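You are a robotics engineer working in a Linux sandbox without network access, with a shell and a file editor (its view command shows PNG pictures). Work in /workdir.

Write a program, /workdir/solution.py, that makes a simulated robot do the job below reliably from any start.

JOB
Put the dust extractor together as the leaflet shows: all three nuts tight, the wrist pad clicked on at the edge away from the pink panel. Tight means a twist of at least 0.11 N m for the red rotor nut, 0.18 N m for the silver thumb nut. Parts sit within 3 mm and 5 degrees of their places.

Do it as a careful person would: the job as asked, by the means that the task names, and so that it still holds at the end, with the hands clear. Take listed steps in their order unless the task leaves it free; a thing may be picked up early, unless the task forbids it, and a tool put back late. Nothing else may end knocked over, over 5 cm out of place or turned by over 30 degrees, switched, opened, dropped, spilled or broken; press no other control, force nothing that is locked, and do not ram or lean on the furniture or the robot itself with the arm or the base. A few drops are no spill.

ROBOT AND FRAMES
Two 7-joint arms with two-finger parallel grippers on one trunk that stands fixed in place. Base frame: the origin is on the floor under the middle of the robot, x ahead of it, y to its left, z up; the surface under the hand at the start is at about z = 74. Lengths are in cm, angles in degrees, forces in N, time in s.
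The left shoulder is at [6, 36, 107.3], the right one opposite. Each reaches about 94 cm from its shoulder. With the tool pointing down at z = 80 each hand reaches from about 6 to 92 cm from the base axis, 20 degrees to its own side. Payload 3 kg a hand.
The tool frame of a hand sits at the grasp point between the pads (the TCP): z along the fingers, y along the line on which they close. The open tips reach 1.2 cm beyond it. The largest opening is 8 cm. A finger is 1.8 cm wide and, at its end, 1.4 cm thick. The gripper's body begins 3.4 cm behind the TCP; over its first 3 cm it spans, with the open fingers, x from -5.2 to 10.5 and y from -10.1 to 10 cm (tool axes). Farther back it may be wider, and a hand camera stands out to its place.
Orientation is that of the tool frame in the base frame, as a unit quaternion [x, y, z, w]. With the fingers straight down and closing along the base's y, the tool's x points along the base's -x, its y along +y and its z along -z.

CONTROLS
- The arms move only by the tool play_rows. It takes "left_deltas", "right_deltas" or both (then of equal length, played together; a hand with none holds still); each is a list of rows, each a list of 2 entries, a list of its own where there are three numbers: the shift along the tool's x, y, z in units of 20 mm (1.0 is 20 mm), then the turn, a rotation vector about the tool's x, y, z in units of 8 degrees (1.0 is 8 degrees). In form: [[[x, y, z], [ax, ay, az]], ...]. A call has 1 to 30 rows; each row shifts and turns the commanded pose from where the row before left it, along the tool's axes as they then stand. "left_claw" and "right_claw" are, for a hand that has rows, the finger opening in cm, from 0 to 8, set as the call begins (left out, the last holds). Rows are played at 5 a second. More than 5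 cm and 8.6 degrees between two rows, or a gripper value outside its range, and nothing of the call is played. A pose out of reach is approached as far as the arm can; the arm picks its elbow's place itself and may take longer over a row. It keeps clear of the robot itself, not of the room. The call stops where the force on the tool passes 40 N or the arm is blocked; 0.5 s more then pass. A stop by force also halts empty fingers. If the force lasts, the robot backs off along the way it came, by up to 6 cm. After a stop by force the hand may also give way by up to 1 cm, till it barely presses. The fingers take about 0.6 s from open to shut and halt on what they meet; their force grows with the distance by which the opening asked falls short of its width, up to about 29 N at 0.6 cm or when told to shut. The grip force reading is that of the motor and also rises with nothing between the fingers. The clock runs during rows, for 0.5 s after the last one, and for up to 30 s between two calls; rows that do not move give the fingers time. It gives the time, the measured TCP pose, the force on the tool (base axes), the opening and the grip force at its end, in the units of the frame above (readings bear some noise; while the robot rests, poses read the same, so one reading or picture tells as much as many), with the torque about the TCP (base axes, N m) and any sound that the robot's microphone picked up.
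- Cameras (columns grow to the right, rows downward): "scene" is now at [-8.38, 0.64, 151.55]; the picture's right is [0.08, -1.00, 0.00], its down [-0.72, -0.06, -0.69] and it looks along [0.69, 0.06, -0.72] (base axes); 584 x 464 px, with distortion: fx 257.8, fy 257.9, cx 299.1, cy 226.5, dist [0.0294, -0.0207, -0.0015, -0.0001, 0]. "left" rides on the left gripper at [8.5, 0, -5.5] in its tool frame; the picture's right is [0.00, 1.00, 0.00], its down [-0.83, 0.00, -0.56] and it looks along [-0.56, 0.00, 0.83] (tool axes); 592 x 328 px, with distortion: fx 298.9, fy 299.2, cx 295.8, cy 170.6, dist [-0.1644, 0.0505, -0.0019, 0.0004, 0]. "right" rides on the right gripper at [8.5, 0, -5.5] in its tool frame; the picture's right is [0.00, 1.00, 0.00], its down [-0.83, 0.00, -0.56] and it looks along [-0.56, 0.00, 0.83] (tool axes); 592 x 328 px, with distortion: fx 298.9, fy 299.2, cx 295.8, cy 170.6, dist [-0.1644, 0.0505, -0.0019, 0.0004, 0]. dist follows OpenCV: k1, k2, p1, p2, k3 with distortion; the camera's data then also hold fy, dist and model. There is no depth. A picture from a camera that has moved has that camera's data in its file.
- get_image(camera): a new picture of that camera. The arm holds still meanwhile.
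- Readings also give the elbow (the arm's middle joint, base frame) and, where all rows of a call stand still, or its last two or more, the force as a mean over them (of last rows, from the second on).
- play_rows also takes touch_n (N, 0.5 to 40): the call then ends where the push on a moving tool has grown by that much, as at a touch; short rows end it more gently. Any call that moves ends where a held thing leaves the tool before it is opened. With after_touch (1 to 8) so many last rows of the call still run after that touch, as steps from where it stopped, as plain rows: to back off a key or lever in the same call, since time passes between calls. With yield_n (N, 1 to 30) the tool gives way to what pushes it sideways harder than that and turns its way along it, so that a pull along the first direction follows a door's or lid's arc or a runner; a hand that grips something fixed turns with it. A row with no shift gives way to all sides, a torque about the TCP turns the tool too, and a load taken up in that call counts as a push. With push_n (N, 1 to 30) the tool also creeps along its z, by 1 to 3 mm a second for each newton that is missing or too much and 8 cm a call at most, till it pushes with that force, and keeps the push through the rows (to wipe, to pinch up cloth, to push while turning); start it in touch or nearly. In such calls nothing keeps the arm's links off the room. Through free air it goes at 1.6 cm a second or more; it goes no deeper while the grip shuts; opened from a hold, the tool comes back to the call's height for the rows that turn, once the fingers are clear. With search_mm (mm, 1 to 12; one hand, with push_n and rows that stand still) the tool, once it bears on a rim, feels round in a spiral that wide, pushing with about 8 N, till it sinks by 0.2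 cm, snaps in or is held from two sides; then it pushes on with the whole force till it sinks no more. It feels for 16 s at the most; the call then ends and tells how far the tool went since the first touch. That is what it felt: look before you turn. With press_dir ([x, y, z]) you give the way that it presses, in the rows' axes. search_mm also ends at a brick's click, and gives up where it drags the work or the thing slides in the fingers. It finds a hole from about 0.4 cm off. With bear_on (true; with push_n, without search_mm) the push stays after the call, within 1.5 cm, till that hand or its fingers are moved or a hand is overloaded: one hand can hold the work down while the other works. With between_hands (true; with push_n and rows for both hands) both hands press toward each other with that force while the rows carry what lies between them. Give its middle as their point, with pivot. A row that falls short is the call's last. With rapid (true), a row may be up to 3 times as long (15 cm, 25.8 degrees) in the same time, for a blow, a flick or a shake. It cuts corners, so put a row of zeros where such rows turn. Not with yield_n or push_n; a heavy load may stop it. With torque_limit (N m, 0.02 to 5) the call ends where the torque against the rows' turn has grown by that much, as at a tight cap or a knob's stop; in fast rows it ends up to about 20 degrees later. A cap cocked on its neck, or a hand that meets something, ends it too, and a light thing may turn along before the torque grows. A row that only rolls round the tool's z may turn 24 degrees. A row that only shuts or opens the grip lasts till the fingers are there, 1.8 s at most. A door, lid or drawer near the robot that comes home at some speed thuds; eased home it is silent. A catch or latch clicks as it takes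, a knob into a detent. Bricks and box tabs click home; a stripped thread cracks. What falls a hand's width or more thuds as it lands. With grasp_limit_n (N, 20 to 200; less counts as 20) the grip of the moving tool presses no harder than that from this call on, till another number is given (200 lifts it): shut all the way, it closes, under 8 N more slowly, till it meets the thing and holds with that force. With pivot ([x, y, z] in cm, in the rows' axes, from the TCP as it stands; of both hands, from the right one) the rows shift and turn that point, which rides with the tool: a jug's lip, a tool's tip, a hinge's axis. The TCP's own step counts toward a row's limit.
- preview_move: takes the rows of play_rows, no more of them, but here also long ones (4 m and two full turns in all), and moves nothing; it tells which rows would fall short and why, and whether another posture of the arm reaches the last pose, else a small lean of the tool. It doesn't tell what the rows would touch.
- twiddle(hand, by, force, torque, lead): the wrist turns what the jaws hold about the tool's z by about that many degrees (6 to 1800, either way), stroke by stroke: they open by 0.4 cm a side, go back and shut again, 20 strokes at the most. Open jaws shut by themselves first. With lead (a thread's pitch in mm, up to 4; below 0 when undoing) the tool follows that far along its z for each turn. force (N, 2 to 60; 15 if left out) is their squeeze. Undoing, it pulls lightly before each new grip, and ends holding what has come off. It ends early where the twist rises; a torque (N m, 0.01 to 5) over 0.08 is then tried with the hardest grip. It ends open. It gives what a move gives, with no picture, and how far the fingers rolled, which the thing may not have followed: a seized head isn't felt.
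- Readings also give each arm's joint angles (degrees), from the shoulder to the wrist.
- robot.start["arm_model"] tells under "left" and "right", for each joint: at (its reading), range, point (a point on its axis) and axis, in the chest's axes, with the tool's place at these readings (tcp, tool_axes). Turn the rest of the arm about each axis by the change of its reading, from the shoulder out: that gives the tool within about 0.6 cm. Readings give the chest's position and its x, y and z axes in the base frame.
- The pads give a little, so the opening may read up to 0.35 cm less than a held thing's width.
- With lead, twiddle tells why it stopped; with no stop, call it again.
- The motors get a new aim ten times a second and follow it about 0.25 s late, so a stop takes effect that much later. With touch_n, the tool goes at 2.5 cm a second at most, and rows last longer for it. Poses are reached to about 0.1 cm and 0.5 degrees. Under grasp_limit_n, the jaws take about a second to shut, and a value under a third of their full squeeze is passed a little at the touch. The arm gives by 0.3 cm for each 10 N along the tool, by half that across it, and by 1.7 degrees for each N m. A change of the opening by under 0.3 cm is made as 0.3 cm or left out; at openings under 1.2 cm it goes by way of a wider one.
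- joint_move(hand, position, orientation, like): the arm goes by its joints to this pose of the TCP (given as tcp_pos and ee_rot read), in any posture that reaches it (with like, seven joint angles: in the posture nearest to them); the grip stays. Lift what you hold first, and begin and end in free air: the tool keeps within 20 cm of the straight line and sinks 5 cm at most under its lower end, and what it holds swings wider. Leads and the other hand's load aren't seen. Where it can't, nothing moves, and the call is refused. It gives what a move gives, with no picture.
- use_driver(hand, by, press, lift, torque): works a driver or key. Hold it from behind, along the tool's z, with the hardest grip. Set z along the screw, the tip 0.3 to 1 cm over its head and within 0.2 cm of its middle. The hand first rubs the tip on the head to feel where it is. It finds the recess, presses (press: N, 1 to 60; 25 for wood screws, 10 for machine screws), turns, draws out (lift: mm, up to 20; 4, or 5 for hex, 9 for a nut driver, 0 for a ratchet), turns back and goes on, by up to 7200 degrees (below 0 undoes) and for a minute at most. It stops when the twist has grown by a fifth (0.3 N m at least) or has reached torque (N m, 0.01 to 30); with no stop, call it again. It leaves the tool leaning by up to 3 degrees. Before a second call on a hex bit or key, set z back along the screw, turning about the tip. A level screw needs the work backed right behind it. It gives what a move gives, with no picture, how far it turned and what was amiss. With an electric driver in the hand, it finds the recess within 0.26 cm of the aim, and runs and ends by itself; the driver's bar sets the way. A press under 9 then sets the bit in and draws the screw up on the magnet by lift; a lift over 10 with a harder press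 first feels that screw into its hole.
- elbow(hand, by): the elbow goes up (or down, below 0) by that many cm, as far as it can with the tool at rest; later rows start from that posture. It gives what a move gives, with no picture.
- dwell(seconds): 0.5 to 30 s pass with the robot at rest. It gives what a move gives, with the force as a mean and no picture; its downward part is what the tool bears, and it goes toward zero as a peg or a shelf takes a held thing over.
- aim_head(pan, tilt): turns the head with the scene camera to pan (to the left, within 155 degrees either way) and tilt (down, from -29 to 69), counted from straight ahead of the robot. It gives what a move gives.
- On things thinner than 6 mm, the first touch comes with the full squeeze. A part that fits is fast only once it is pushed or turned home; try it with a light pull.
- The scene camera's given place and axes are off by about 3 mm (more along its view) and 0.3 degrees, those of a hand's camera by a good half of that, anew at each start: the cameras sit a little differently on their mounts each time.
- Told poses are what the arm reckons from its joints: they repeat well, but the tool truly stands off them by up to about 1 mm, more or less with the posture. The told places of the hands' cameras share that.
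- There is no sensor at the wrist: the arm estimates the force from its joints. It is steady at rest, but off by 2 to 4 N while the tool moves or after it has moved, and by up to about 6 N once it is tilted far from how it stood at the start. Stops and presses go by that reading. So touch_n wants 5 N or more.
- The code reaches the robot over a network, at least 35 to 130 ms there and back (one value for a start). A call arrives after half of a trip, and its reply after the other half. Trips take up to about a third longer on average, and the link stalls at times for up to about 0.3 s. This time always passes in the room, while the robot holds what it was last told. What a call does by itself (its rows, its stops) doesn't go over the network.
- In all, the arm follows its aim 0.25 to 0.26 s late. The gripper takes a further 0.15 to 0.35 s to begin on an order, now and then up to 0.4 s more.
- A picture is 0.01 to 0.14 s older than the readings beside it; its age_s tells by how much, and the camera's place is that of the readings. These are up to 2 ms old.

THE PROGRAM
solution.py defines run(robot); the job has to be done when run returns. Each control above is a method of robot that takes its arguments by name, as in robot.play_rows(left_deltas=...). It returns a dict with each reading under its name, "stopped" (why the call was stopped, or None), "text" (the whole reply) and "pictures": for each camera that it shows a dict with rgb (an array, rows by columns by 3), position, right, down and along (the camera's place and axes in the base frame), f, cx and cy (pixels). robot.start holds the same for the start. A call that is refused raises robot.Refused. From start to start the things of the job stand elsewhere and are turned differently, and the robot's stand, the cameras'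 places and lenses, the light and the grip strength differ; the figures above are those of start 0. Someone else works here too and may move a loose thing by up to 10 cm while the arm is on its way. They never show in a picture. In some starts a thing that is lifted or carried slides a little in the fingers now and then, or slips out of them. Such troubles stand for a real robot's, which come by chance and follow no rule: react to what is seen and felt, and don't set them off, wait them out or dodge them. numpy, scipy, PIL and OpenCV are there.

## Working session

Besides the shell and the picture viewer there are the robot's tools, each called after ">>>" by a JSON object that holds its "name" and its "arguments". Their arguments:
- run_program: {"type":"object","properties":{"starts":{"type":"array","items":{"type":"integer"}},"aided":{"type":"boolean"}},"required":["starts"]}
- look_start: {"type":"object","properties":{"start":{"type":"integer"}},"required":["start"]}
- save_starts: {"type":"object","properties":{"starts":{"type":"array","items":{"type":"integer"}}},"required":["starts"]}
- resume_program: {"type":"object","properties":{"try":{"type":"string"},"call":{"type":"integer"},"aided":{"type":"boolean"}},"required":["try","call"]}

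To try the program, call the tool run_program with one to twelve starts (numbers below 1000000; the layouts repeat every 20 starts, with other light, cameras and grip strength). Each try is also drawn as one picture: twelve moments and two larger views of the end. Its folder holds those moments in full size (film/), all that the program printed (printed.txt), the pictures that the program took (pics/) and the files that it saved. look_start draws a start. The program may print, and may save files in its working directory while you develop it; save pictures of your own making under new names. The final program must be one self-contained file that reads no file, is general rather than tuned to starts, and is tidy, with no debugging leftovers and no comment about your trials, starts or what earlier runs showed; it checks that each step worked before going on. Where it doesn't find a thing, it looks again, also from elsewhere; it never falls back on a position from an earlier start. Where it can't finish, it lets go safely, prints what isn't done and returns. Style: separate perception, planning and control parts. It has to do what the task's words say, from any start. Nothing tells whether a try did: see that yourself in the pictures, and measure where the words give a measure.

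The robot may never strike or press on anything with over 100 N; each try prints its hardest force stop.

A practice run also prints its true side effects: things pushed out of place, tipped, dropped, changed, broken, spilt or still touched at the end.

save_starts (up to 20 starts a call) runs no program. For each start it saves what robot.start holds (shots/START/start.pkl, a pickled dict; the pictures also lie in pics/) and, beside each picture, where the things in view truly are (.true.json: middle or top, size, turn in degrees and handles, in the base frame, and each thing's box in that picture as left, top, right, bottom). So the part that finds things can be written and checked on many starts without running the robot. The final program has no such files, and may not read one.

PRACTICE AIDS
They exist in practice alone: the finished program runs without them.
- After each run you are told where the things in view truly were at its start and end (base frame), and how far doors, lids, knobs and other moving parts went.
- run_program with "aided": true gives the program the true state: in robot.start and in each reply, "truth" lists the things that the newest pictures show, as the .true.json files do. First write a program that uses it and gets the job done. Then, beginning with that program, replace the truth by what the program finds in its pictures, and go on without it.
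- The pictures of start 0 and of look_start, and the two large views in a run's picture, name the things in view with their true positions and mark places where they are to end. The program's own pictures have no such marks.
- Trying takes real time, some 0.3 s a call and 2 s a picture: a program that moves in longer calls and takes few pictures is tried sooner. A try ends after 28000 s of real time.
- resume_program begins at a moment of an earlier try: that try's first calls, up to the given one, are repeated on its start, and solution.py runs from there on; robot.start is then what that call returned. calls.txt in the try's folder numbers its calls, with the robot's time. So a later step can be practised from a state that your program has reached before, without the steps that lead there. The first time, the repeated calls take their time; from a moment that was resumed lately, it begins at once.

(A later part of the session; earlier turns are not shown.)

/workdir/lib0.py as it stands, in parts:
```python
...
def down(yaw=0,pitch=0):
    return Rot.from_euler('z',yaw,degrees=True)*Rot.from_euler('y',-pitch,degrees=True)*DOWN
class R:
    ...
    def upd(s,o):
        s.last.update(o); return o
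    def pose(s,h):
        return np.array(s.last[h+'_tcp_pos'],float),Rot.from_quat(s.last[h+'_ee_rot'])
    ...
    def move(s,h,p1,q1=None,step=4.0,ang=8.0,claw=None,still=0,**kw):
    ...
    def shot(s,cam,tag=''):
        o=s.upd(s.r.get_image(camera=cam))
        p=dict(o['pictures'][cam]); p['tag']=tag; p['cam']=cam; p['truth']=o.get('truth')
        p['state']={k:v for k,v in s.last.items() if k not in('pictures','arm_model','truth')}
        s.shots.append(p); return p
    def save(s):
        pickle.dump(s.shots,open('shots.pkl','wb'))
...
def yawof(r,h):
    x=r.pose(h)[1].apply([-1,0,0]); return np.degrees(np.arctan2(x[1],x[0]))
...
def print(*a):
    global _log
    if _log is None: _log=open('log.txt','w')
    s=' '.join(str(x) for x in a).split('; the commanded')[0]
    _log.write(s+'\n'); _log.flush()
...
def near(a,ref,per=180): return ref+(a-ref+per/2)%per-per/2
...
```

```bash
cd /workdir; ./L 200; ./L 200 2 | tail -1
```

```text
move right [ 45 -35 105] err [-0.05 -0.03  0.06] 0.28 F [1.0, 0.1, -0.4] w 8.0 t 2.1 None
move left [58 -2 92] err [ 0.08 -0.05  0.07] 0.28 F [-0.9, -1.0, -1.4] w 8.0 t 4.9 None
   J [22.2, 27.3, 15.4, 104.7, -9.4, 49.4, 42.2] [25.1, 25.8, 131.71]
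roll -25 5.9 [58.11, -2.01, 92.03] 25.2 [25.9, 26.8, 11.2, 104.9, -6.6, 48.9, 65.5] [24.61, 25.19, 131.8] None
roll 200 8.2 [58.07, -2.03, 92.1] -175.4 [-3.6, 35.5, 45.3, 103.6, -30.7, 54.1, -120.4] [29.41, 31.58, 129.72] None
roll -200 10.6 [58.13, -1.97, 92.01] 25.4 [26.9, 26.8, 10.1, 104.9, -5.9, 48.9, 65.2] [24.51, 24.99, 131.79] None
roll 200 13.0 [58.07, -2.06, 92.06] -175.8 [-3.1, 35.3, 44.7, 103.6, -30.4, 53.8, -120.9] [29.3, 31.51, 129.71] None
roll -200 15.3 [58.06, -2.01, 92.06] 25.4 [27.3, 26.7, 9.7, 105.1, -5.6, 48.7, 65.1] [24.41, 24.9, 131.91] None
roll 200 17.7 [58.02, -2.03, 92.04] -175.4 [-2.8, 35.0, 44.2, 103.7, -29.8, 53.7, -120.9] [29.2, 31.42, 129.8] None
roll -200 20.1 [58.09, -1.93, 91.95] 25.4 [25.8, 26.9, 11.2, 105.0, -6.4, 48.8, 65.5] [24.7, 25.2, 131.8] None
roll 200 22.4 [58.05, -2.0, 92.03] -175.3 [-3.5, 35.4, 45.1, 103.7, -30.7, 54.0, -120.2] [29.39, 31.6, 129.69] None
roll -200 24.9 [58.06, -2.04, 91.99] 25.2 [26.9, 26.8, 10.1, 104.9, -5.8, 48.9, 65.0] [24.49, 24.98, 131.8] None
 t 25.8 p [58.02, -2.02, 92.04] yaw 25.1 F [-0.2, 0.2, -1.1] M [0.11, 0.16, -0.2] w 8.0 0.1 []
   J [26.9, 26.7, 10.1, 105.1, -5.8, 48.8, 64.9] [24.49, 25.0, 131.9]
 t 26.6 p [58.02, -2.02, 92.04] yaw 25.1 F [-0.3, -0.2, -0.9] M [0.15, 0.15, -0.2] w 8.0 0.2 []
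   J [26.9, 26.7, 10.1, 105.1, -5.8, 48.8, 64.9] [24.49, 25.0, 131.9]
roll -20 27.4 [58.05, -1.99, 92.03] 45.5 [29.9, 26.4, 6.7, 105.2, -3.7, 48.6, 83.9] [24.08, 24.48, 132.01] None
roll 260 30.1 [58.05, -1.98, 92.06] 144.5 [-7.9, 38.4, 50.7, 103.2, -35.6, 56.0, -157.7] [30.42, 32.91, 128.8] None
roll -260 32.9 [58.1, -2.04, 92.02] 45.4 [29.4, 26.6, 7.4, 105.0, -4.2, 48.7, 84.2] [24.21, 24.5, 131.9] None
roll 260 35.7 [58.05, -2.02, 92.04] 144.4 [-8.2, 38.7, 51.2, 103.3, -36.3, 55.9, -157.5] [30.5, 33.0, 128.69] None
roll -260 38.5 [58.1, -1.99, 92.0] 45.5 [30.6, 26.4, 6.0, 105.4, -3.5, 48.2, 83.8] [24.02, 24.39, 131.99] None
roll 260 41.2 [58.09, -1.99, 92.08] 144.4 [-7.9, 38.2, 50.6, 103.4, -35.6, 55.5, -157.8] [30.3, 32.92, 128.91] None
roll -260 44.0 [58.1, -1.97, 92.03] 45.6 [29.4, 26.6, 7.3, 105.0, -4.3, 48.9, 84.5] [24.2, 24.59, 131.9] None
 t 45.7 p [58.03, -1.98, 91.97] yaw 0.1 F [-2.0, 0.8, -0.8] M [0.0, 0.04, -0.01] w 8.0 0.2 []
   J [23.0, 27.1, 14.5, 105.0, -9.0, 49.0, 41.9] [24.99, 25.7, 131.78]
 t 50.5 p [57.94, -2.01, 91.98] yaw -169.9 F [1.0, 0.5, -0.5] M [0.05, 0.24, -0.08] w 8.0 0.1 []
   J [20.3, 27.3, 17.5, 105.2, -10.8, 48.9, -126.8] [25.3, 26.22, 131.81]
 t 54.4 p [55.0, 28.04, 91.99] yaw -0.1 F [0.2, -0.5, -0.6] M [0.23, 0.19, -0.04] w 8.0 0.0 []
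   J [18.8, 4.9, -9.5, 137.6, 1.6, 37.5, 7.9] [16.71, 33.79, 138.11]
move left [55.02 28.06 91.99] err [ 0.   -0.03  0.  ] 0.26 F [0.1, 1.3, -0.2] w 8.0 t 55.2 None
move left [55.06 28.07 91.99] err [-0.05 -0.04  0.  ] 0.32 F [0.0, 0.8, -0.5] w 8.0 t 56.0 None
move left [55.07 28.09 91.99] err [ 0.07  0.03 -0.02] 0.57 F [0.3, -0.9, -0.3] w 8.0 t 56.7 None
move left [55.24 28.22 91.97] err [ 0.02 -0.    0.  ] 0.32 F [0.5, -1.2, -1.4] w 8.0 t 57.5 None
move left [55.23 28.19 91.97] err [0.03 0.04 0.  ] 0.36 F [0.3, -1.3, -1.0] w 8.0 t 58.2 None
move left [55.21 28.18 91.97] err [-0.08 -0.06  0.02] 0.28 F [1.1, -0.3, -1.3] w 8.0 t 59.0 None
move left [55.03 28.02 91.99] err [-0.01  0.01 -0.01] 0.53 F [0.6, 0.2, -1.4] w 8.0 t 59.8 None
 t 60.5 p [55.03, 28.04, 91.98] yaw -0.5 F [0.5, 0.1, -1.1] M [0.27, 0.26, 0.02] w 8.0 0.1 []
 t 61.3 p [55.02, 28.04, 91.98] yaw -0.5 F [0.6, 0.4, -1.2] M [0.23, 0.27, 0.03] w 8.0 0.1 []
 t 62.1 p [55.03, 28.03, 91.98] yaw -0.5 F [0.5, 0.1, -1.4] M [0.26, 0.26, 0.02] w 8.0 0.0 []
real 52.3104133605957 1798310951.1054072
real 51.620075702667236 1798310951.1014845
```

```bash
cd /workdir; ls; echo; cat lib0.py; echo ------; cat geo.py; echo ------; cat mont.py; echo -----; cat L; ls runs
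```

```text
L
geo.py
lib0.py
mont.py
pics
runs
shots
solution.py
start0
tab.py
v

import numpy as np, pickle, time
from scipy.spatial.transform import Rotation as Rot
DOWN=Rot.from_quat([0,1,0,0])
def down(yaw=0,pitch=0):
    return Rot.from_euler('z',yaw,degrees=True)*Rot.from_euler('y',-pitch,degrees=True)*DOWN
class R:
    def __init__(s,robot):
        s.r=robot; s.last=dict(robot.start); s.n=0; s.shots=[]
    def upd(s,o):
        s.last.update(o); return o
    def pose(s,h):
        return np.array(s.last[h+'_tcp_pos'],float),Rot.from_quat(s.last[h+'_ee_rot'])
    def rows(s,p,q,p1,q1,step=4.0,ang=8.0):
        p1=np.array(p1,float)
        rv=(q.inv()*q1).as_rotvec(degrees=True)
        n=int(max(1,np.ceil(np.linalg.norm(p1-p)/step),np.ceil(np.linalg.norm(rv)/ang)))
        out=[]
        for i in range(n):
            qi=q*Rot.from_rotvec(rv*i/n,degrees=True)
            out.append([(qi.inv().apply((p1-p)/n)/2).tolist(),(rv/n/8).tolist()])
        return out
    def move(s,h,p1,q1=None,step=4.0,ang=8.0,claw=None,still=0,**kw):
        p,q=s.pose(h)
        if q1 is None:q1=q
        rows=s.rows(p,q,p1,q1,step,ang)+[[[0,0,0],[0,0,0]]]*still
        for i in range(0,len(rows),30):
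            a={h+'_deltas':rows[i:i+30]}
            if claw is not None:a[h+'_claw']=claw
            o=s.upd(s.r.play_rows(**a,**kw))
            if o['stopped']: break
        p,q=s.pose(h)
        print('move',h,np.round(p1,2),'err',np.round(p-p1,2),round(np.degrees((q.inv()*q1).magnitude()),2),'F',o[h+'_wrist_force'],'w',o[h+'_gripper_width'],'t',o['clock'],o['stopped'])
        return o
    def claw(s,h,w,n=4,**kw):
        o=s.upd(s.r.play_rows(**{h+'_deltas':[[[0,0,0],[0,0,0]]]*n,h+'_claw':w},**kw))
        print('claw',h,w,o[h+'_gripper_width'],o[h+'_grip_force'],o[h+'_wrist_force'],o[h+'_tcp_pos'],o['stopped'])
        return o
    def shot(s,cam,tag=''):
        o=s.upd(s.r.get_image(camera=cam))
        p=dict(o['pictures'][cam]); p['tag']=tag; p['cam']=cam; p['truth']=o.get('truth')
        p['state']={k:v for k,v in s.last.items() if k not in('pictures','arm_model','truth')}
        s.shots.append(p); return p
    def save(s):
        pickle.dump(s.shots,open('shots.pkl','wb'))
    def look(s,h,cam_pos,yaw=0,pitch=0,tag=''):
        q=down(yaw,pitch)
        s.move(h,np.array(cam_pos)-q.apply([8.5,0,-5.5]),q)
        return s.shot(h,tag)
def T(robot,name):
    return [t for t in robot.start['truth'] if t['name']==name]
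def aim(r,h,target,dist,yaw=0,elev=90,tag=''):
    """camera looks at target from dist, elevation elev, heading yaw"""
    pitch=(90-elev)-34.2
    q=down(yaw,pitch)
    along=q.apply([-0.562,0,0.827])
    return r.look(h,np.array(target)-dist*along,yaw,pitch,tag)
Z=[[0,0,0],[0,0,0]]
def J(r,h): print('   J',r.last[h+'_joint angles'],r.last[h+'_elbow'])
def tr(r,n,i=0):
    return [t for t in r.last['truth'] if t['name']==n][i]
def show(r,o,h,tag=''):
    extra=[l for l in o['text'].split('\n') if not l.startswith(('left','right','chest','head','clock'))]
    print(tag,'t',o['clock'],'p',o[h+'_tcp_pos'],'yaw',round(yawof(r,h),1),'F',o[h+'_wrist_force'],'M',o[h+'_moment'],'w',o[h+'_gripper_width'],o[h+'_grip_force'],extra)
def yawof(r,h):
    x=r.pose(h)[1].apply([-1,0,0]); return np.degrees(np.arctan2(x[1],x[0]))
def play(r,h,rows,tag='',claw=None,**kw):
    a={h+'_deltas':rows}
    if claw is not None: a[h+'_claw']=claw
    o=r.upd(r.r.play_rows(**a,**kw)); show(r,o,h,tag); return o
def truth(r,cam,*names):
    r.shot(cam)
    for t in r.last['truth']:
        if t['name'] in names: print('   TRUE',t)
def pick(r,h,p,yaw,w,**kw):
    r.move(h,[p[0],p[1],88],down(yaw),claw=w)
    r.move(h,[p[0],p[1],p[2]+2],down(yaw),step=2)
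    r.move(h,p,down(yaw),step=0.5)
    r.claw(h,0,**kw)
    r.move(h,[p[0],p[1],88],down(yaw),step=1.5)
import builtins
_log=None
def print(*a):
    global _log
    if _log is None: _log=open('log.txt','w')
    s=' '.join(str(x) for x in a).split('; the commanded')[0]
    _log.write(s+'\n'); _log.flush()
def brief(r,*names):
    s=''
    for t in r.last['truth']:
        if t['name'] in names: s+=f" | {t['name'].split()[-2][:3]} {t['name'].split()[-1][:4]} {t['centre']} y{t['yaw']} t{t['tilt']} {t['foot_top_z']}"
    print('   TRUE',s)
def truth(r,cam,*names):
    r.shot(cam); brief(r,*names)
def mz(r,h,n=6):
    v=[r.upd(r.r.dwell(seconds=0.5))[h+'_moment'][2] for i in range(n)]
    return f'{np.mean(v):.3f}+-{np.std(v):.3f} ({v[0]})'
def rot2(v,a):
    a=np.radians(a); return np.array([v[0]*np.cos(a)-v[1]*np.sin(a),v[0]*np.sin(a)+v[1]*np.cos(a)])
def near(a,ref,per=180): return ref+(a-ref+per/2)%per-per/2
def fine(r,h,p,yaw):
    for i in range(3):
        r.move(h,p,down(yaw),step=2)
        if np.linalg.norm(r.pose(h)[0][:2]-p[:2])<0.04 and abs(near(yawof(r,h),yaw,360)-yaw)<0.2: break
def place(r,h,xy,yaw,z0,z1,names,w,force=6,zt=90):
    r.move(h,[*r.pose(h)[0][:2],zt],step=2)
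    r.move(h,[*xy,zt],down(yaw))
    fine(r,h,np.array([*xy,z0]),yaw)
    truth(r,h,*names)
    o=r.move(h,[*xy,z1-0.5],down(yaw),step=0.3,touch_n=force); show(r,o,h,'down to %.2f'%z1); brief(r,*names)
    if o[h+'_tcp_pos'][2]>z1+0.2:
        play(r,h,[Z]*3,'search',push_n=force+2,search_mm=4); brief(r,*names)
        o=r.move(h,[*r.pose(h)[0][:2],z1-0.5],step=0.3,touch_n=force); show(r,o,h,'down to %.2f'%z1); brief(r,*names)
    if w:
        r.claw(h,w,n=1); r.move(h,[*r.pose(h)[0][:2],zt],step=2); truth(r,h,*names)
------
import numpy as np, cv2, pickle
def proj(p,P):
    P=np.asarray(P,float); d=P-p['position']
    z=d@p['along']; x=d@p['right']/z; y=d@p['down']/z
    k1,k2,p1,p2,k3=p['dist']; r2=x*x+y*y; k=1+k1*r2+k2*r2*r2+k3*r2**3
    xd=x*k+2*p1*x*y+p2*(r2+2*x*x); yd=y*k+p1*(r2+2*y*y)+2*p2*x*y
    return np.stack([p['f']*xd+p['cx'],p['fy']*yd+p['cy']],-1)
def frame(c,yaw):
    a=np.radians(yaw); return np.array([[np.cos(a),-np.sin(a),0],[np.sin(a),np.cos(a),0],[0,0,1]]),np.array(c,float)
def ortho(p,o,u,v,ur,vr,res=0.025,grid=True):
    us=np.arange(ur[0],ur[1],res); vs=np.arange(vr[1],vr[0],-res)
    P=np.array(o)+us[None,:,None]*np.array(u)+vs[:,None,None]*np.array(v)
    uv=proj(p,P).astype(np.float32)
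    im=cv2.remap(p['rgb'],uv[...,0],uv[...,1],cv2.INTER_CUBIC)
    if grid:
        for a in range(int(np.ceil(ur[0])),int(ur[1])+1):
            for b in range(int(np.ceil(vr[0])),int(vr[1])+1):
                x=int(round((a-ur[0])/res)); y=int(round((vr[1]-b)/res))
                col=(0,255,0) if a and b else (255,255,0)
                cv2.drawMarker(im,(x,y),col,0,5,1)
                if b==int(np.ceil(vr[0])): cv2.putText(im,str(a),(x-4,y-5),0,0.4,(255,255,0),1)
                if a==int(np.ceil(ur[0])): cv2.putText(im,str(b),(x+3,y+4),0,0.4,(255,255,0),1)
    return im
def top(p,c,yaw,z,hx,hy,res=0.025):
    R,_=frame(c,yaw); return ortho(p,[c[0],c[1],z],R[:,0],R[:,1],(-hx,hx),(-hy,hy),res)
------
import sys,pickle,numpy as np,cv2
def mont(ims,cols,out,scale=1.0,rot=False,labels=None):
    L=[]
    for i,im in enumerate(ims):
        if rot: im=im[::-1,::-1]
        im=cv2.resize(np.ascontiguousarray(im),None,fx=scale,fy=scale,interpolation=cv2.INTER_CUBIC if scale>1 else cv2.INTER_AREA)
        cv2.putText(im,str(labels[i] if labels else i),(4,16),0,0.55,(255,255,0),2)
        L.append(im)
    H=max(i.shape[0] for i in L);W=max(i.shape[1] for i in L)
    L=[np.pad(i,((0,H-i.shape[0]),(0,W-i.shape[1]),(0,0))) for i in L]
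    while len(L)%cols:L.append(np.zeros_like(L[0]))
    m=np.vstack([np.hstack(L[r:r+cols]) for r in range(0,len(L),cols)])
    cv2.imwrite(out,m[...,::-1])
if __name__=='__main__':
    S=pickle.load(open(sys.argv[1],'rb'))
    idx=eval(sys.argv[2]) if sys.argv[2]!='all' else range(len(S))
    mont([S[i]['rgb'] for i in idx],int(sys.argv[3]),'v/m.png',float(sys.argv[4]),len(sys.argv)>5,[f"{i} {S[i].get('tag','')}" for i in idx])
-----
#!/bin/bash
D=$(ls -d /workdir/runs/*|tail -${2:-1}|head -1); cut -c1-${1:-300} $D/log.txt
002_start3
003_start4
004_start12
005_start12
006_start12
007_start12
008_start12
009_start12
010_start12
011_start12
012_start5
012_start9
```

View /workdir/start0/pics/000_scene.png

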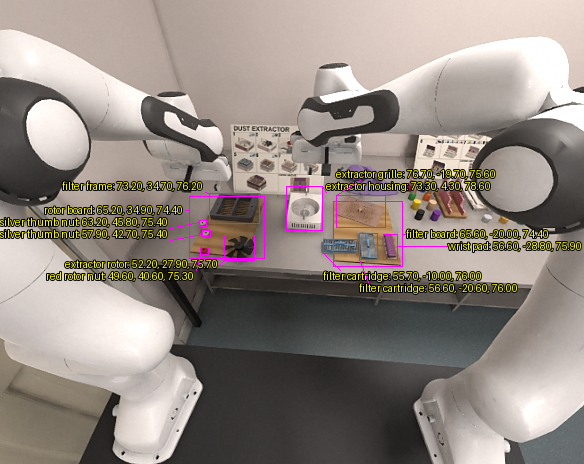

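```bash
cd /workdir; cat tab.py; python3 - <<'E'
import json,numpy as np,glob
for s in range(20):
    T={}
    for f in glob.glob(f'shots/{s}/pics/*.true.json'):
        d=json.load(open(f))
        d=d if isinstance(d,list) else d.get('things',d)
        for t in d:
            T[(t['name'],tuple(t['centre']))]=t
    out=[]
    def g(n): return [t for k,t in T.items() if k[0]==n]
    h=g('extractor housing')[0]
    f=lambda t:'(%.0f,%.0f,%d%s)'%(t['centre'][0],t['centre'][1],t['yaw'],(' t%d'%t['tilt']) if t.get('tilt',0)>3 else '')
    print(s,'H',f(h),'rot',*map(f,g('extractor rotor')),'red',*map(f,g('red rotor nut')),'sil',*map(f,g('silver thumb nut')),'fr',*map(f,g('filter frame')),'car',*map(f,g('filter cartridge')),'gr',*map(f,g('extractor grille')),'pad',*map(f,g('wrist pad')))
E
```

```text
import pickle,json
rows={}
for i in range(20):
    s=pickle.load(open(f'shots/{i}/start.pkl','rb'))
    t=json.load(open(f'shots/{i}/pics/000_scene.true.json'))
    print(i,s['left_tcp_pos'],s['right_tcp_pos'],s['chest position'],s['head pan, tilt'],s['pictures']['scene']['position'], s['pictures']['left']['rgb'].shape, s['pictures']['left']['f'],s['pictures']['scene']['rgb'].shape,s['pictures']['scene']['f'])
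    for th in t['things']:
        if 'size' not in th: print('   ??',th); continue
        rows.setdefault(th['name'],[]).append((i,th['centre'],th['yaw'],th['tilt']))
for k,v in rows.items():
    print(k); print('; '.join(f"{i}:{c[0]},{c[1]},{c[2]}/{y:.0f}"+(f"/t{t}" if t else '') for i,c,y,t in v))
0 H (73,4,-1) rot (52,28,28) red (50,41,105) sil (58,43,-92) (63,46,10) fr (73,35,-92) car (56,-10,-179) (57,-21,-90) gr (77,-20,-113) pad (57,-29,0)
1 H (64,0,-9) rot (56,17,91) red (50,33,-54) sil (58,31,-87) (64,31,-87) fr (74,24,-87) car (56,-21,-87) (56,-30,-87) gr (74,-24,-90) pad (61,-40,-105)
2 H (71,-8,-90) rot (57,16,-11) red (58,28,-90) sil (63,28,-90) (69,29,40) fr (78,17,2) car (62,-25,-92) (61,-34,-92) gr (80,-37,-11) pad (61,-42,-2)
3 H (63,-2,5) rot (47,22,-90) red (40,32,123) sil (48,32,-90) (53,37,-32 t51) fr (64,25,-90) car (46,-22,-88) (47,-31,-88) gr (69,-32,-93) pad (47,-39,2)
4 H (68,-10,-136) rot (51,10,177) red (50,22,-112) sil (58,28,-90) (64,28,-90) fr (74,20,-90) car (57,-27,-90) (57,-36,-90) gr (77,-38,1) pad (57,-44,0)
5 H (74,3,-93) rot (57,21,-150) red (49,38,-143) sil (58,37,-90) (62,40,-126) fr (73,30,-90) car (56,-15,-100) (57,-26,-90) gr (74,-25,-90) pad (57,-34,0)
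6 H (70,-9,92) rot (50,14,-136) red (49,26,63) sil (58,28,-90) (64,28,-90) fr (74,20,-90) car (58,-27,-88) (57,-36,-90) gr (74,-35,-90) pad (57,-44,0)
7 H (68,-8,-178) rot (58,13,76) red (54,30,10 t38) sil (58,25,-91) (63,25,-91) fr (73,18,-91) car (56,-24,170) (57,-35,-89) gr (76,-38,3) pad (57,-44,1)
8 H (52,4,-54) rot (38,27,128) red (34,42,144 t43) sil (43,38,-92) (48,38,-92) fr (58,30,-92) car (42,-15,-91) (42,-25,-80) gr (59,-24,-91) pad (42,-32,-1)
9 H (67,3,90) rot (60,25,-2) red (56,38,135) sil (63,38,-90) (69,38,-90) fr (79,30,-90) car (63,-16,-91) (63,-24,-91) gr (82,-27,88) pad (67,-34,45)
10 H (68,-4,65) rot (57,19,-13) red (53,32,146) sil (63,29,-94) (69,26,-138) fr (78,20,-94) car (61,-24,-27) (62,-36,-90) gr (79,-35,-90) pad (62,-44,0)
11 H (74,-6,-92) rot (59,14,-139) red (56,25,17) sil (63,27,-92) (68,31,-121 t47) fr (79,19,-92) car (62,-24,-31) (61,-36,-88) gr (81,-38,-70) pad (64,-45,-134)
12 H (66,-2,8) rot (48,23,11) red (48,32,-90) sil (53,32,-90) (59,34,-93) fr (69,25,-90) car (51,-20,133) (52,-30,-93) gr (69,-26,102) pad (51,-38,-3)
13 H (57,-2,-100) rot (42,23,176) red (34,34,-134) sil (43,32,-90) (49,32,-90) fr (61,28,92) car (41,-19,12) (42,-31,-90) gr (61,-34,121) pad (42,-39,0)
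14 H (69,-7,169) rot (51,14,145) red (50,25,-165) sil (58,26,-95) (67,27,143) fr (75,14,86) car (55,-25,127) (57,-36,-90) gr (74,-35,-90) pad (57,-44,0)
15 H (68,-3,-67) rot (46,15,-103) red (50,26,34) sil (53,32,-90) (59,32,-90) fr (69,25,-90) car (52,-22,-90) (52,-31,-90) gr (69,-25,-5) pad (52,-39,0)
16 H (60,1,15) rot (45,23,-39) red (38,41,66 t38) sil (48,37,-88) (54,38,-88) fr (64,30,-88) car (45,-16,101) (47,-26,-90) gr (64,-25,-90) pad (47,-34,0)
17 H (62,-6,30) rot (55,14,139) red (51,31,8) sil (58,28,-90) (64,28,-90) fr (74,20,-90) car (56,-25,-88) (56,-34,-88) gr (77,-37,-69) pad (56,-42,2)
18 H (61,-5,160) rot (45,20,-129) red (47,36,108 t45) sil (53,32,-90) (63,33,-28) fr (69,17,102) car (52,-22,-90) (52,-31,-90) gr (69,-32,-104) pad (52,-39,0)
19 H (66,-7,-163) rot (53,13,-65 t8) red (50,26,-116) sil (58,33,-87) (64,33,-87) fr (74,26,-87) car (57,-22,-90) (57,-31,-90) gr (74,-30,-90) pad (57,-39,0)
```

```bash
cd /workdir; python3 - <<'E'
import pickle
S=pickle.load(open('runs/003_start4/shots.pkl','rb'))
print(len(S),[ (i,s['tag']) for i,s in enumerate(S)])
S=pickle.load(open('runs/010_start12/shots.pkl','rb'))
print(len(S),[ (i,s['tag']) for i,s in enumerate(S)])
st=pickle.load(open('shots/0/start.pkl','rb'))
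print(st.keys()); print(st['arm_model']); print(st['text'])
E
cat shots/0/pics/000_left.true.json | head -c 1500
```

```text
30 [(0, 'extractor rotor'), (1, 'extractor rotor'), (2, 'extractor rotor'), (3, 'red rotor nut'), (4, 'red rotor nut'), (5, 'red rotor nut'), (6, 'silver thumb nut'), (7, 'silver thumb nut'), (8, 'silver thumb nut'), (9, 'filter frame'), (10, 'filter frame'), (11, 'filter frame'), (12, 'h'), (13, 'h'), (14, 'h'), (15, 'h'), (16, 'h'), (17, 'h'), (18, 'filter cartridge'), (19, 'filter cartridge'), (20, 'filter cartridge'), (21, 'filter cartridge'), (22, 'wrist pad'), (23, 'wrist pad'), (24, 'wrist pad'), (25, 'wrist pad'), (26, 'extractor grille'), (27, 'extractor grille'), (28, 'extractor grille'), (29, 'extractor grille')]
14 [(0, ''), (1, ''), (2, ''), (3, ''), (4, ''), (5, ''), (6, ''), (7, ''), (8, ''), (9, ''), (10, ''), (11, ''), (12, ''), (13, '')]
dict_keys(['stopped', 'text', 'clock', 'left_tcp_pos', 'left_ee_rot', 'left_wrist_force', 'left_moment', 'left_gripper_width', 'left_grip_force', 'left_joint angles', 'left_elbow', 'right_tcp_pos', 'right_ee_rot', 'right_wrist_force', 'right_moment', 'right_gripper_width', 'right_grip_force', 'right_joint angles', 'right_elbow', 'chest position', 'chest axes', 'head pan, tilt', 'pictures', 'arm_model'])
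{'left': {'at': [-1.16, -0.12, -0.1, 130.69, 0.0, 49.41, -1.26], 'range': [[-164.0, 164.0], [-99.0, 99.0], [-164.0, 164.0], [6.0, 174.0], [-164.0, 164.0], [-33.0, 179.0], [-209.0, 119.0]], 'point': [[6.0, 36.0, 0.0], [6.0, 36.0, 0.0], [5.94, 36.0, 31.6], [14.18, 36.18, 31.62], [48.71, 36.94, 12.9], [48.71, 36.94, 12.9], [57.51, 37.14, 2.2]], 'axis': [[0.0, 0.0, -1.0], [-0.0203, 0.9998, 0.0], [0.002, 0.0, -1.0], [-0.0221, 0.9998, 0.0], [-0.7593, -0.0168, 0.6505], [-0.0221, 0.9998, 0.0], [-0.0001, 0.0, 1.0]], 'slides': [False, False, False, False, False, False, False], 'tcp': [57.51, 37.14, -7.8], 'tool_axes': [[-1.0, -0.0001, -0.0001], [-0.0001, 1.0, 0.0], [0.0001, 0.0, -1.0]]}, 'right': {'at': [27.85, 15.63, 4.8, 99.77, -1.42, 64.65, 33.07], 'range': [[-164.0, 164.0], [-99.0, 99.0], [-164.0, 164.0], [6.0, 174.0], [-164.0, 164.0], [-33.0, 179.0], [-209.0, 119.0]], 'point': [[6.0, -36.0, 0.0], [6.0, -36.0, 0.0], [13.53, -32.02, 30.43], [20.21, -27.71, 28.22], [52.35, -7.02, 19.23], [52.35, -7.02, 19.23], [59.73, -2.21, 8.53]], 'axis': [[0.0, 0.0, 1.0], [-0.4671, 0.8842, 0.0], [0.2383, 0.1259, 0.963], [-0.5367, 0.8434, 0.0225], [0.7572, 0.4933, -0.4281], [-0.5458, 0.8379, 0.0002], [-0.0001, 0.0002, -1.0]], 'slides': [False, False, False, False, False, False, False], 'tcp': [59.73, -2.21, -1.47], 'tool_axes': [[-1.0, -0.0001, 0.0001], [-0.0001, 1.0, 0.0002], [-0.0001, 0.0002, -1.0]]}}
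clock: 0.0
left_tcp_pos: [57.52, 37.13, 99.51]
left_ee_rot: [0.0, 1.0, 0.0, 0.0]
left_wrist_force: [0.0, 0.0, 0.0]
left_moment: [0.0, 0.0, 0.0]
left_gripper_width: 8.01
left_grip_force: 0.0
left_joint angles: [-1.2, -0.1, -0.1, 130.7, 0.0, 49.4, -1.3]
left_elbow: [14.2, 36.2, 138.9]
right_tcp_pos: [59.73, -2.21, 105.85]
right_ee_rot: [0.0, 1.0, 0.0, 0.0]
right_wrist_force: [0.0, 0.0, 0.0]
right_moment: [0.0, 0.0, 0.0]
right_gripper_width: 8.01
right_grip_force: 0.1
right_joint angles: [27.8, 15.6, 4.8, 99.8, -1.4, 64.7, 33.1]
right_elbow: [20.2, -27.7, 135.5]
chest position: [-0.01, -0.01, 107.3]
chest axes: [[1.0, 0.0, 0.0], [0.0, 1.0, 0.0], [0.0, 0.0, 1.0]]
head pan, tilt: [4.6, 46.0]
{"time_s": 0.0, "things": [{"name": "extractor housing", "centre": [73.3, 4.3, 78.6], "size": [18.0, 14.0, 9.2], "yaw": -1.0, "tilt": 0, "foot_top_z": [74.0, 83.2], "box": [-12, 130, 131, 279]}, {"name": "extractor rotor", "centre": [52.2, 27.9, 75.7], "size": [11.2, 11.2, 1.9], "yaw": 28.0, "tilt": 0, "foot_top_z": [74.8, 76.7], "box": [135, -14, 258, 81]}, {"name": "filter frame", "centre": [73.2, 34.7, 76.2], "size": [18.0, 14.0, 2.8], "yaw": -92.0, "tilt": 0, "foot_top_z": [74.8, 77.6], "box": [195, 145, 356, 247]}, {"name": "filter cartridge", "centre": [55.7, -10.0, 76.0], "size": [5.6, 12.2, 2.4], "yaw": -179.0, "tilt": 0, "foot_top_z": [74.8, 77.2]}, {"name": "filter cartridge", "centre": [56.6, -20.6, 76.0], "size": [5.6, 12.2, 2.4], "yaw": -90.0, "tilt": 0, "foot_top_z": [74.8, 77.2]}, {"name": "extractor grille", "centre": [76.7, -19.7, 75.6], "size": [18.0, 14.0, 1.6], "yaw": -113.0, "tilt": 0, "foot_top_z": [74.8, 76.4], "box": [-12, 192, 6, 249]}, {"name": "red rotor nut", "centre": [49.6, 40.6, 75.3], "size": [2.5, 2.5, 1.1], "yaw": 105.0, "tilt": 0, "foot_top_z": [74.8, 75.9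], "box": [320, -15, 351, 3]}, {"name": "silver thumb nut", "centre": [57.9, 42.7, 75.4], "size": [2.6, 2.6, 1.3], "yaw": -92.0, "tilt": 0, "foot_top_z": [74.8, 76.1], "box": [337, 65, 365, 94]}, {"name": "silver thumb nut", "centre": [63.2, 45.8, 75.4], "size": [2.6, 2.6, 1.3], "yaw": 10.0, "tilt": 0, "foot_top_z": [74.8, 76.1], "box": [361, 113, 388, 139]}, {"name": "wrist pad", "centre":
```

```bash
cd /workdir; python3 mont.py runs/003_start4/shots.pkl "[0,3,4,6,7,9,12,14,18,22,26,27]" 3 1 r
```

```text
(no output)
```

View /workdir/v/m.png

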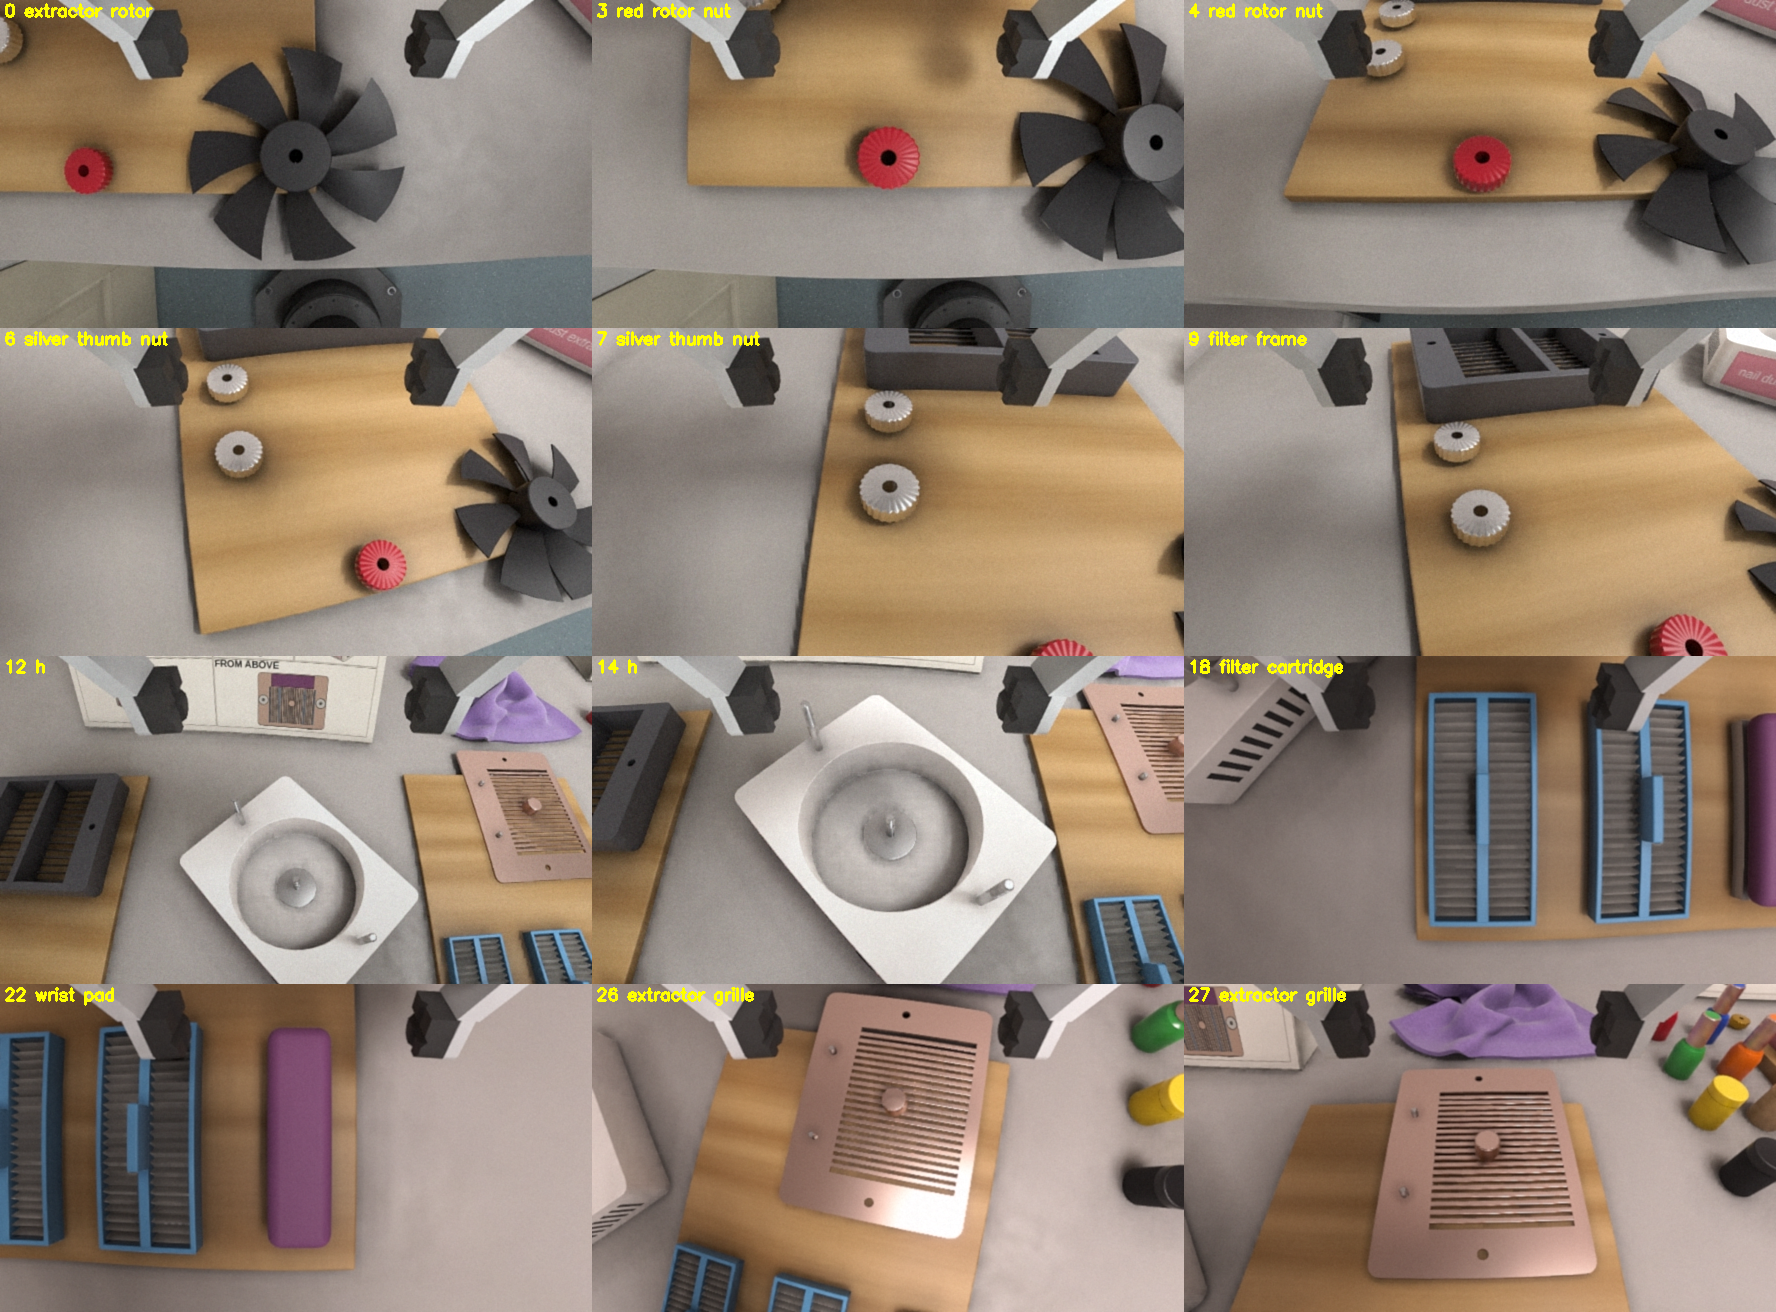

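```bash
cd /workdir; df -h . | tail -1; cat lib0.py > solution.py; cat >> solution.py <<'E'
def both(r,pl,ql,pr,qr):
    p,q=r.pose('left'); p2,q2=r.pose('right')
    n=max(len(r.rows(p,q,pl,ql)),len(r.rows(p2,q2,pr,qr)))
    def rows(p,q,p1,q1):
        rv=(q.inv()*q1).as_rotvec(degrees=True); out=[]
        for i in range(n):
            qi=q*Rot.from_rotvec(rv*i/n,degrees=True)
            out.append([(qi.inv().apply((np.array(p1)-p)/n)/2).tolist(),(rv/n/8).tolist()])
        return out
    o=r.upd(r.r.play_rows(left_deltas=rows(p,q,pl,ql),right_deltas=rows(p2,q2,pr,qr),left_claw=8,right_claw=8))
    print('both',np.round(r.pose('left')[0]-pl,2),np.round(r.pose('right')[0]-pr,2),o['clock'],o['stopped'],o['left_elbow'],o['right_elbow'])
def campose(c,elev):
    q=down(0,(90-elev)-34.2); return np.array(c,float)-q.apply([8.5,0,-5.5]),q
def clampyaw(y): return near(y,0,180)
def run(robot):
    r=R(robot); t0=time.time()
    print('start',time.strftime('%X'),r.last['left_tcp_pos'],r.last['right_tcp_pos'])
    things={}
    def note():
        for t in r.last['truth']:
            things[(t['name'],tuple(t['centre']))]=t
    note()
    for x,el in ((42,80),(61,74)):
        both(r,*campose((x,20,113),el),*campose((x,-24,113),el))
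        r.shot('left','survey'); note(); r.shot('right','survey'); note()
    r.shot('scene','survey')
    g=lambda n:[t for k,t in things.items() if k[0]==n]
    H=g('extractor housing')[0]['centre']
    def views(h,name,zg,big=False,yawof=None):
        for t in g(name):
            c=t['centre']; z=t['foot_top_z'][0]+zg
            yaw=0 if yawof is None else clampyaw(t['yaw']+yawof)
            q=down(yaw if big else 0)
            r.move(h,np.array([c[0],c[1],z+13])+q.apply([3,0,0]),q,claw=8); r.shot(h,name+' A')
            yaw=yaw if yawof is not None else [40,-60,80,-20][len(r.shots)%4]
            if c[0]>72: yaw=float(np.clip(yaw,-90,90))
            r.move(h,[c[0],c[1],z+13],down(yaw))
            r.move(h,[c[0],c[1],z+5.5],down(yaw),claw=4.5); r.shot(h,name+' B')
            r.move(h,[c[0],c[1],z+13],down(yaw))
    cx=min(H[0],64)
    both(r,(50,25,100),down(0),(45,-35,100),down(0))
    for h,ys in (('left',(0,-90,-160,60)),('right',(0,90,160,-60))):
        r.move(h,[cx,H[1],96],down(0))
        for y in ys:
            cur=yawof(r,h)
            if abs(y-cur)>170: r.move(h,[cx,H[1],96],down((y+cur)/2))
            r.move(h,[cx,H[1],96],down(y)); r.shot(h,'calib')
        r.move(h,[cx,H[1],96],down(0))
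        r.move(h,(50,25,96) if h=='left' else (45,-30,96),down(0))
    views('left','extractor rotor',2.35); views('left','red rotor nut',1.35); views('left','silver thumb nut',1.45); views('left','filter frame',2.2,True,0+90)
    r.move('left',(50,25,96),down(0))
    views('right','filter cartridge',2.65,True,90); views('right','wrist pad',1.5,True,0); views('right','extractor grille',1.65)
    pickle.dump(list(things.values()),open('things.pkl','wb'))
    r.save(); print('end',time.strftime('%X'))
E
```

```text
/dev/vda        252G  1.6G   80G   2% /
```

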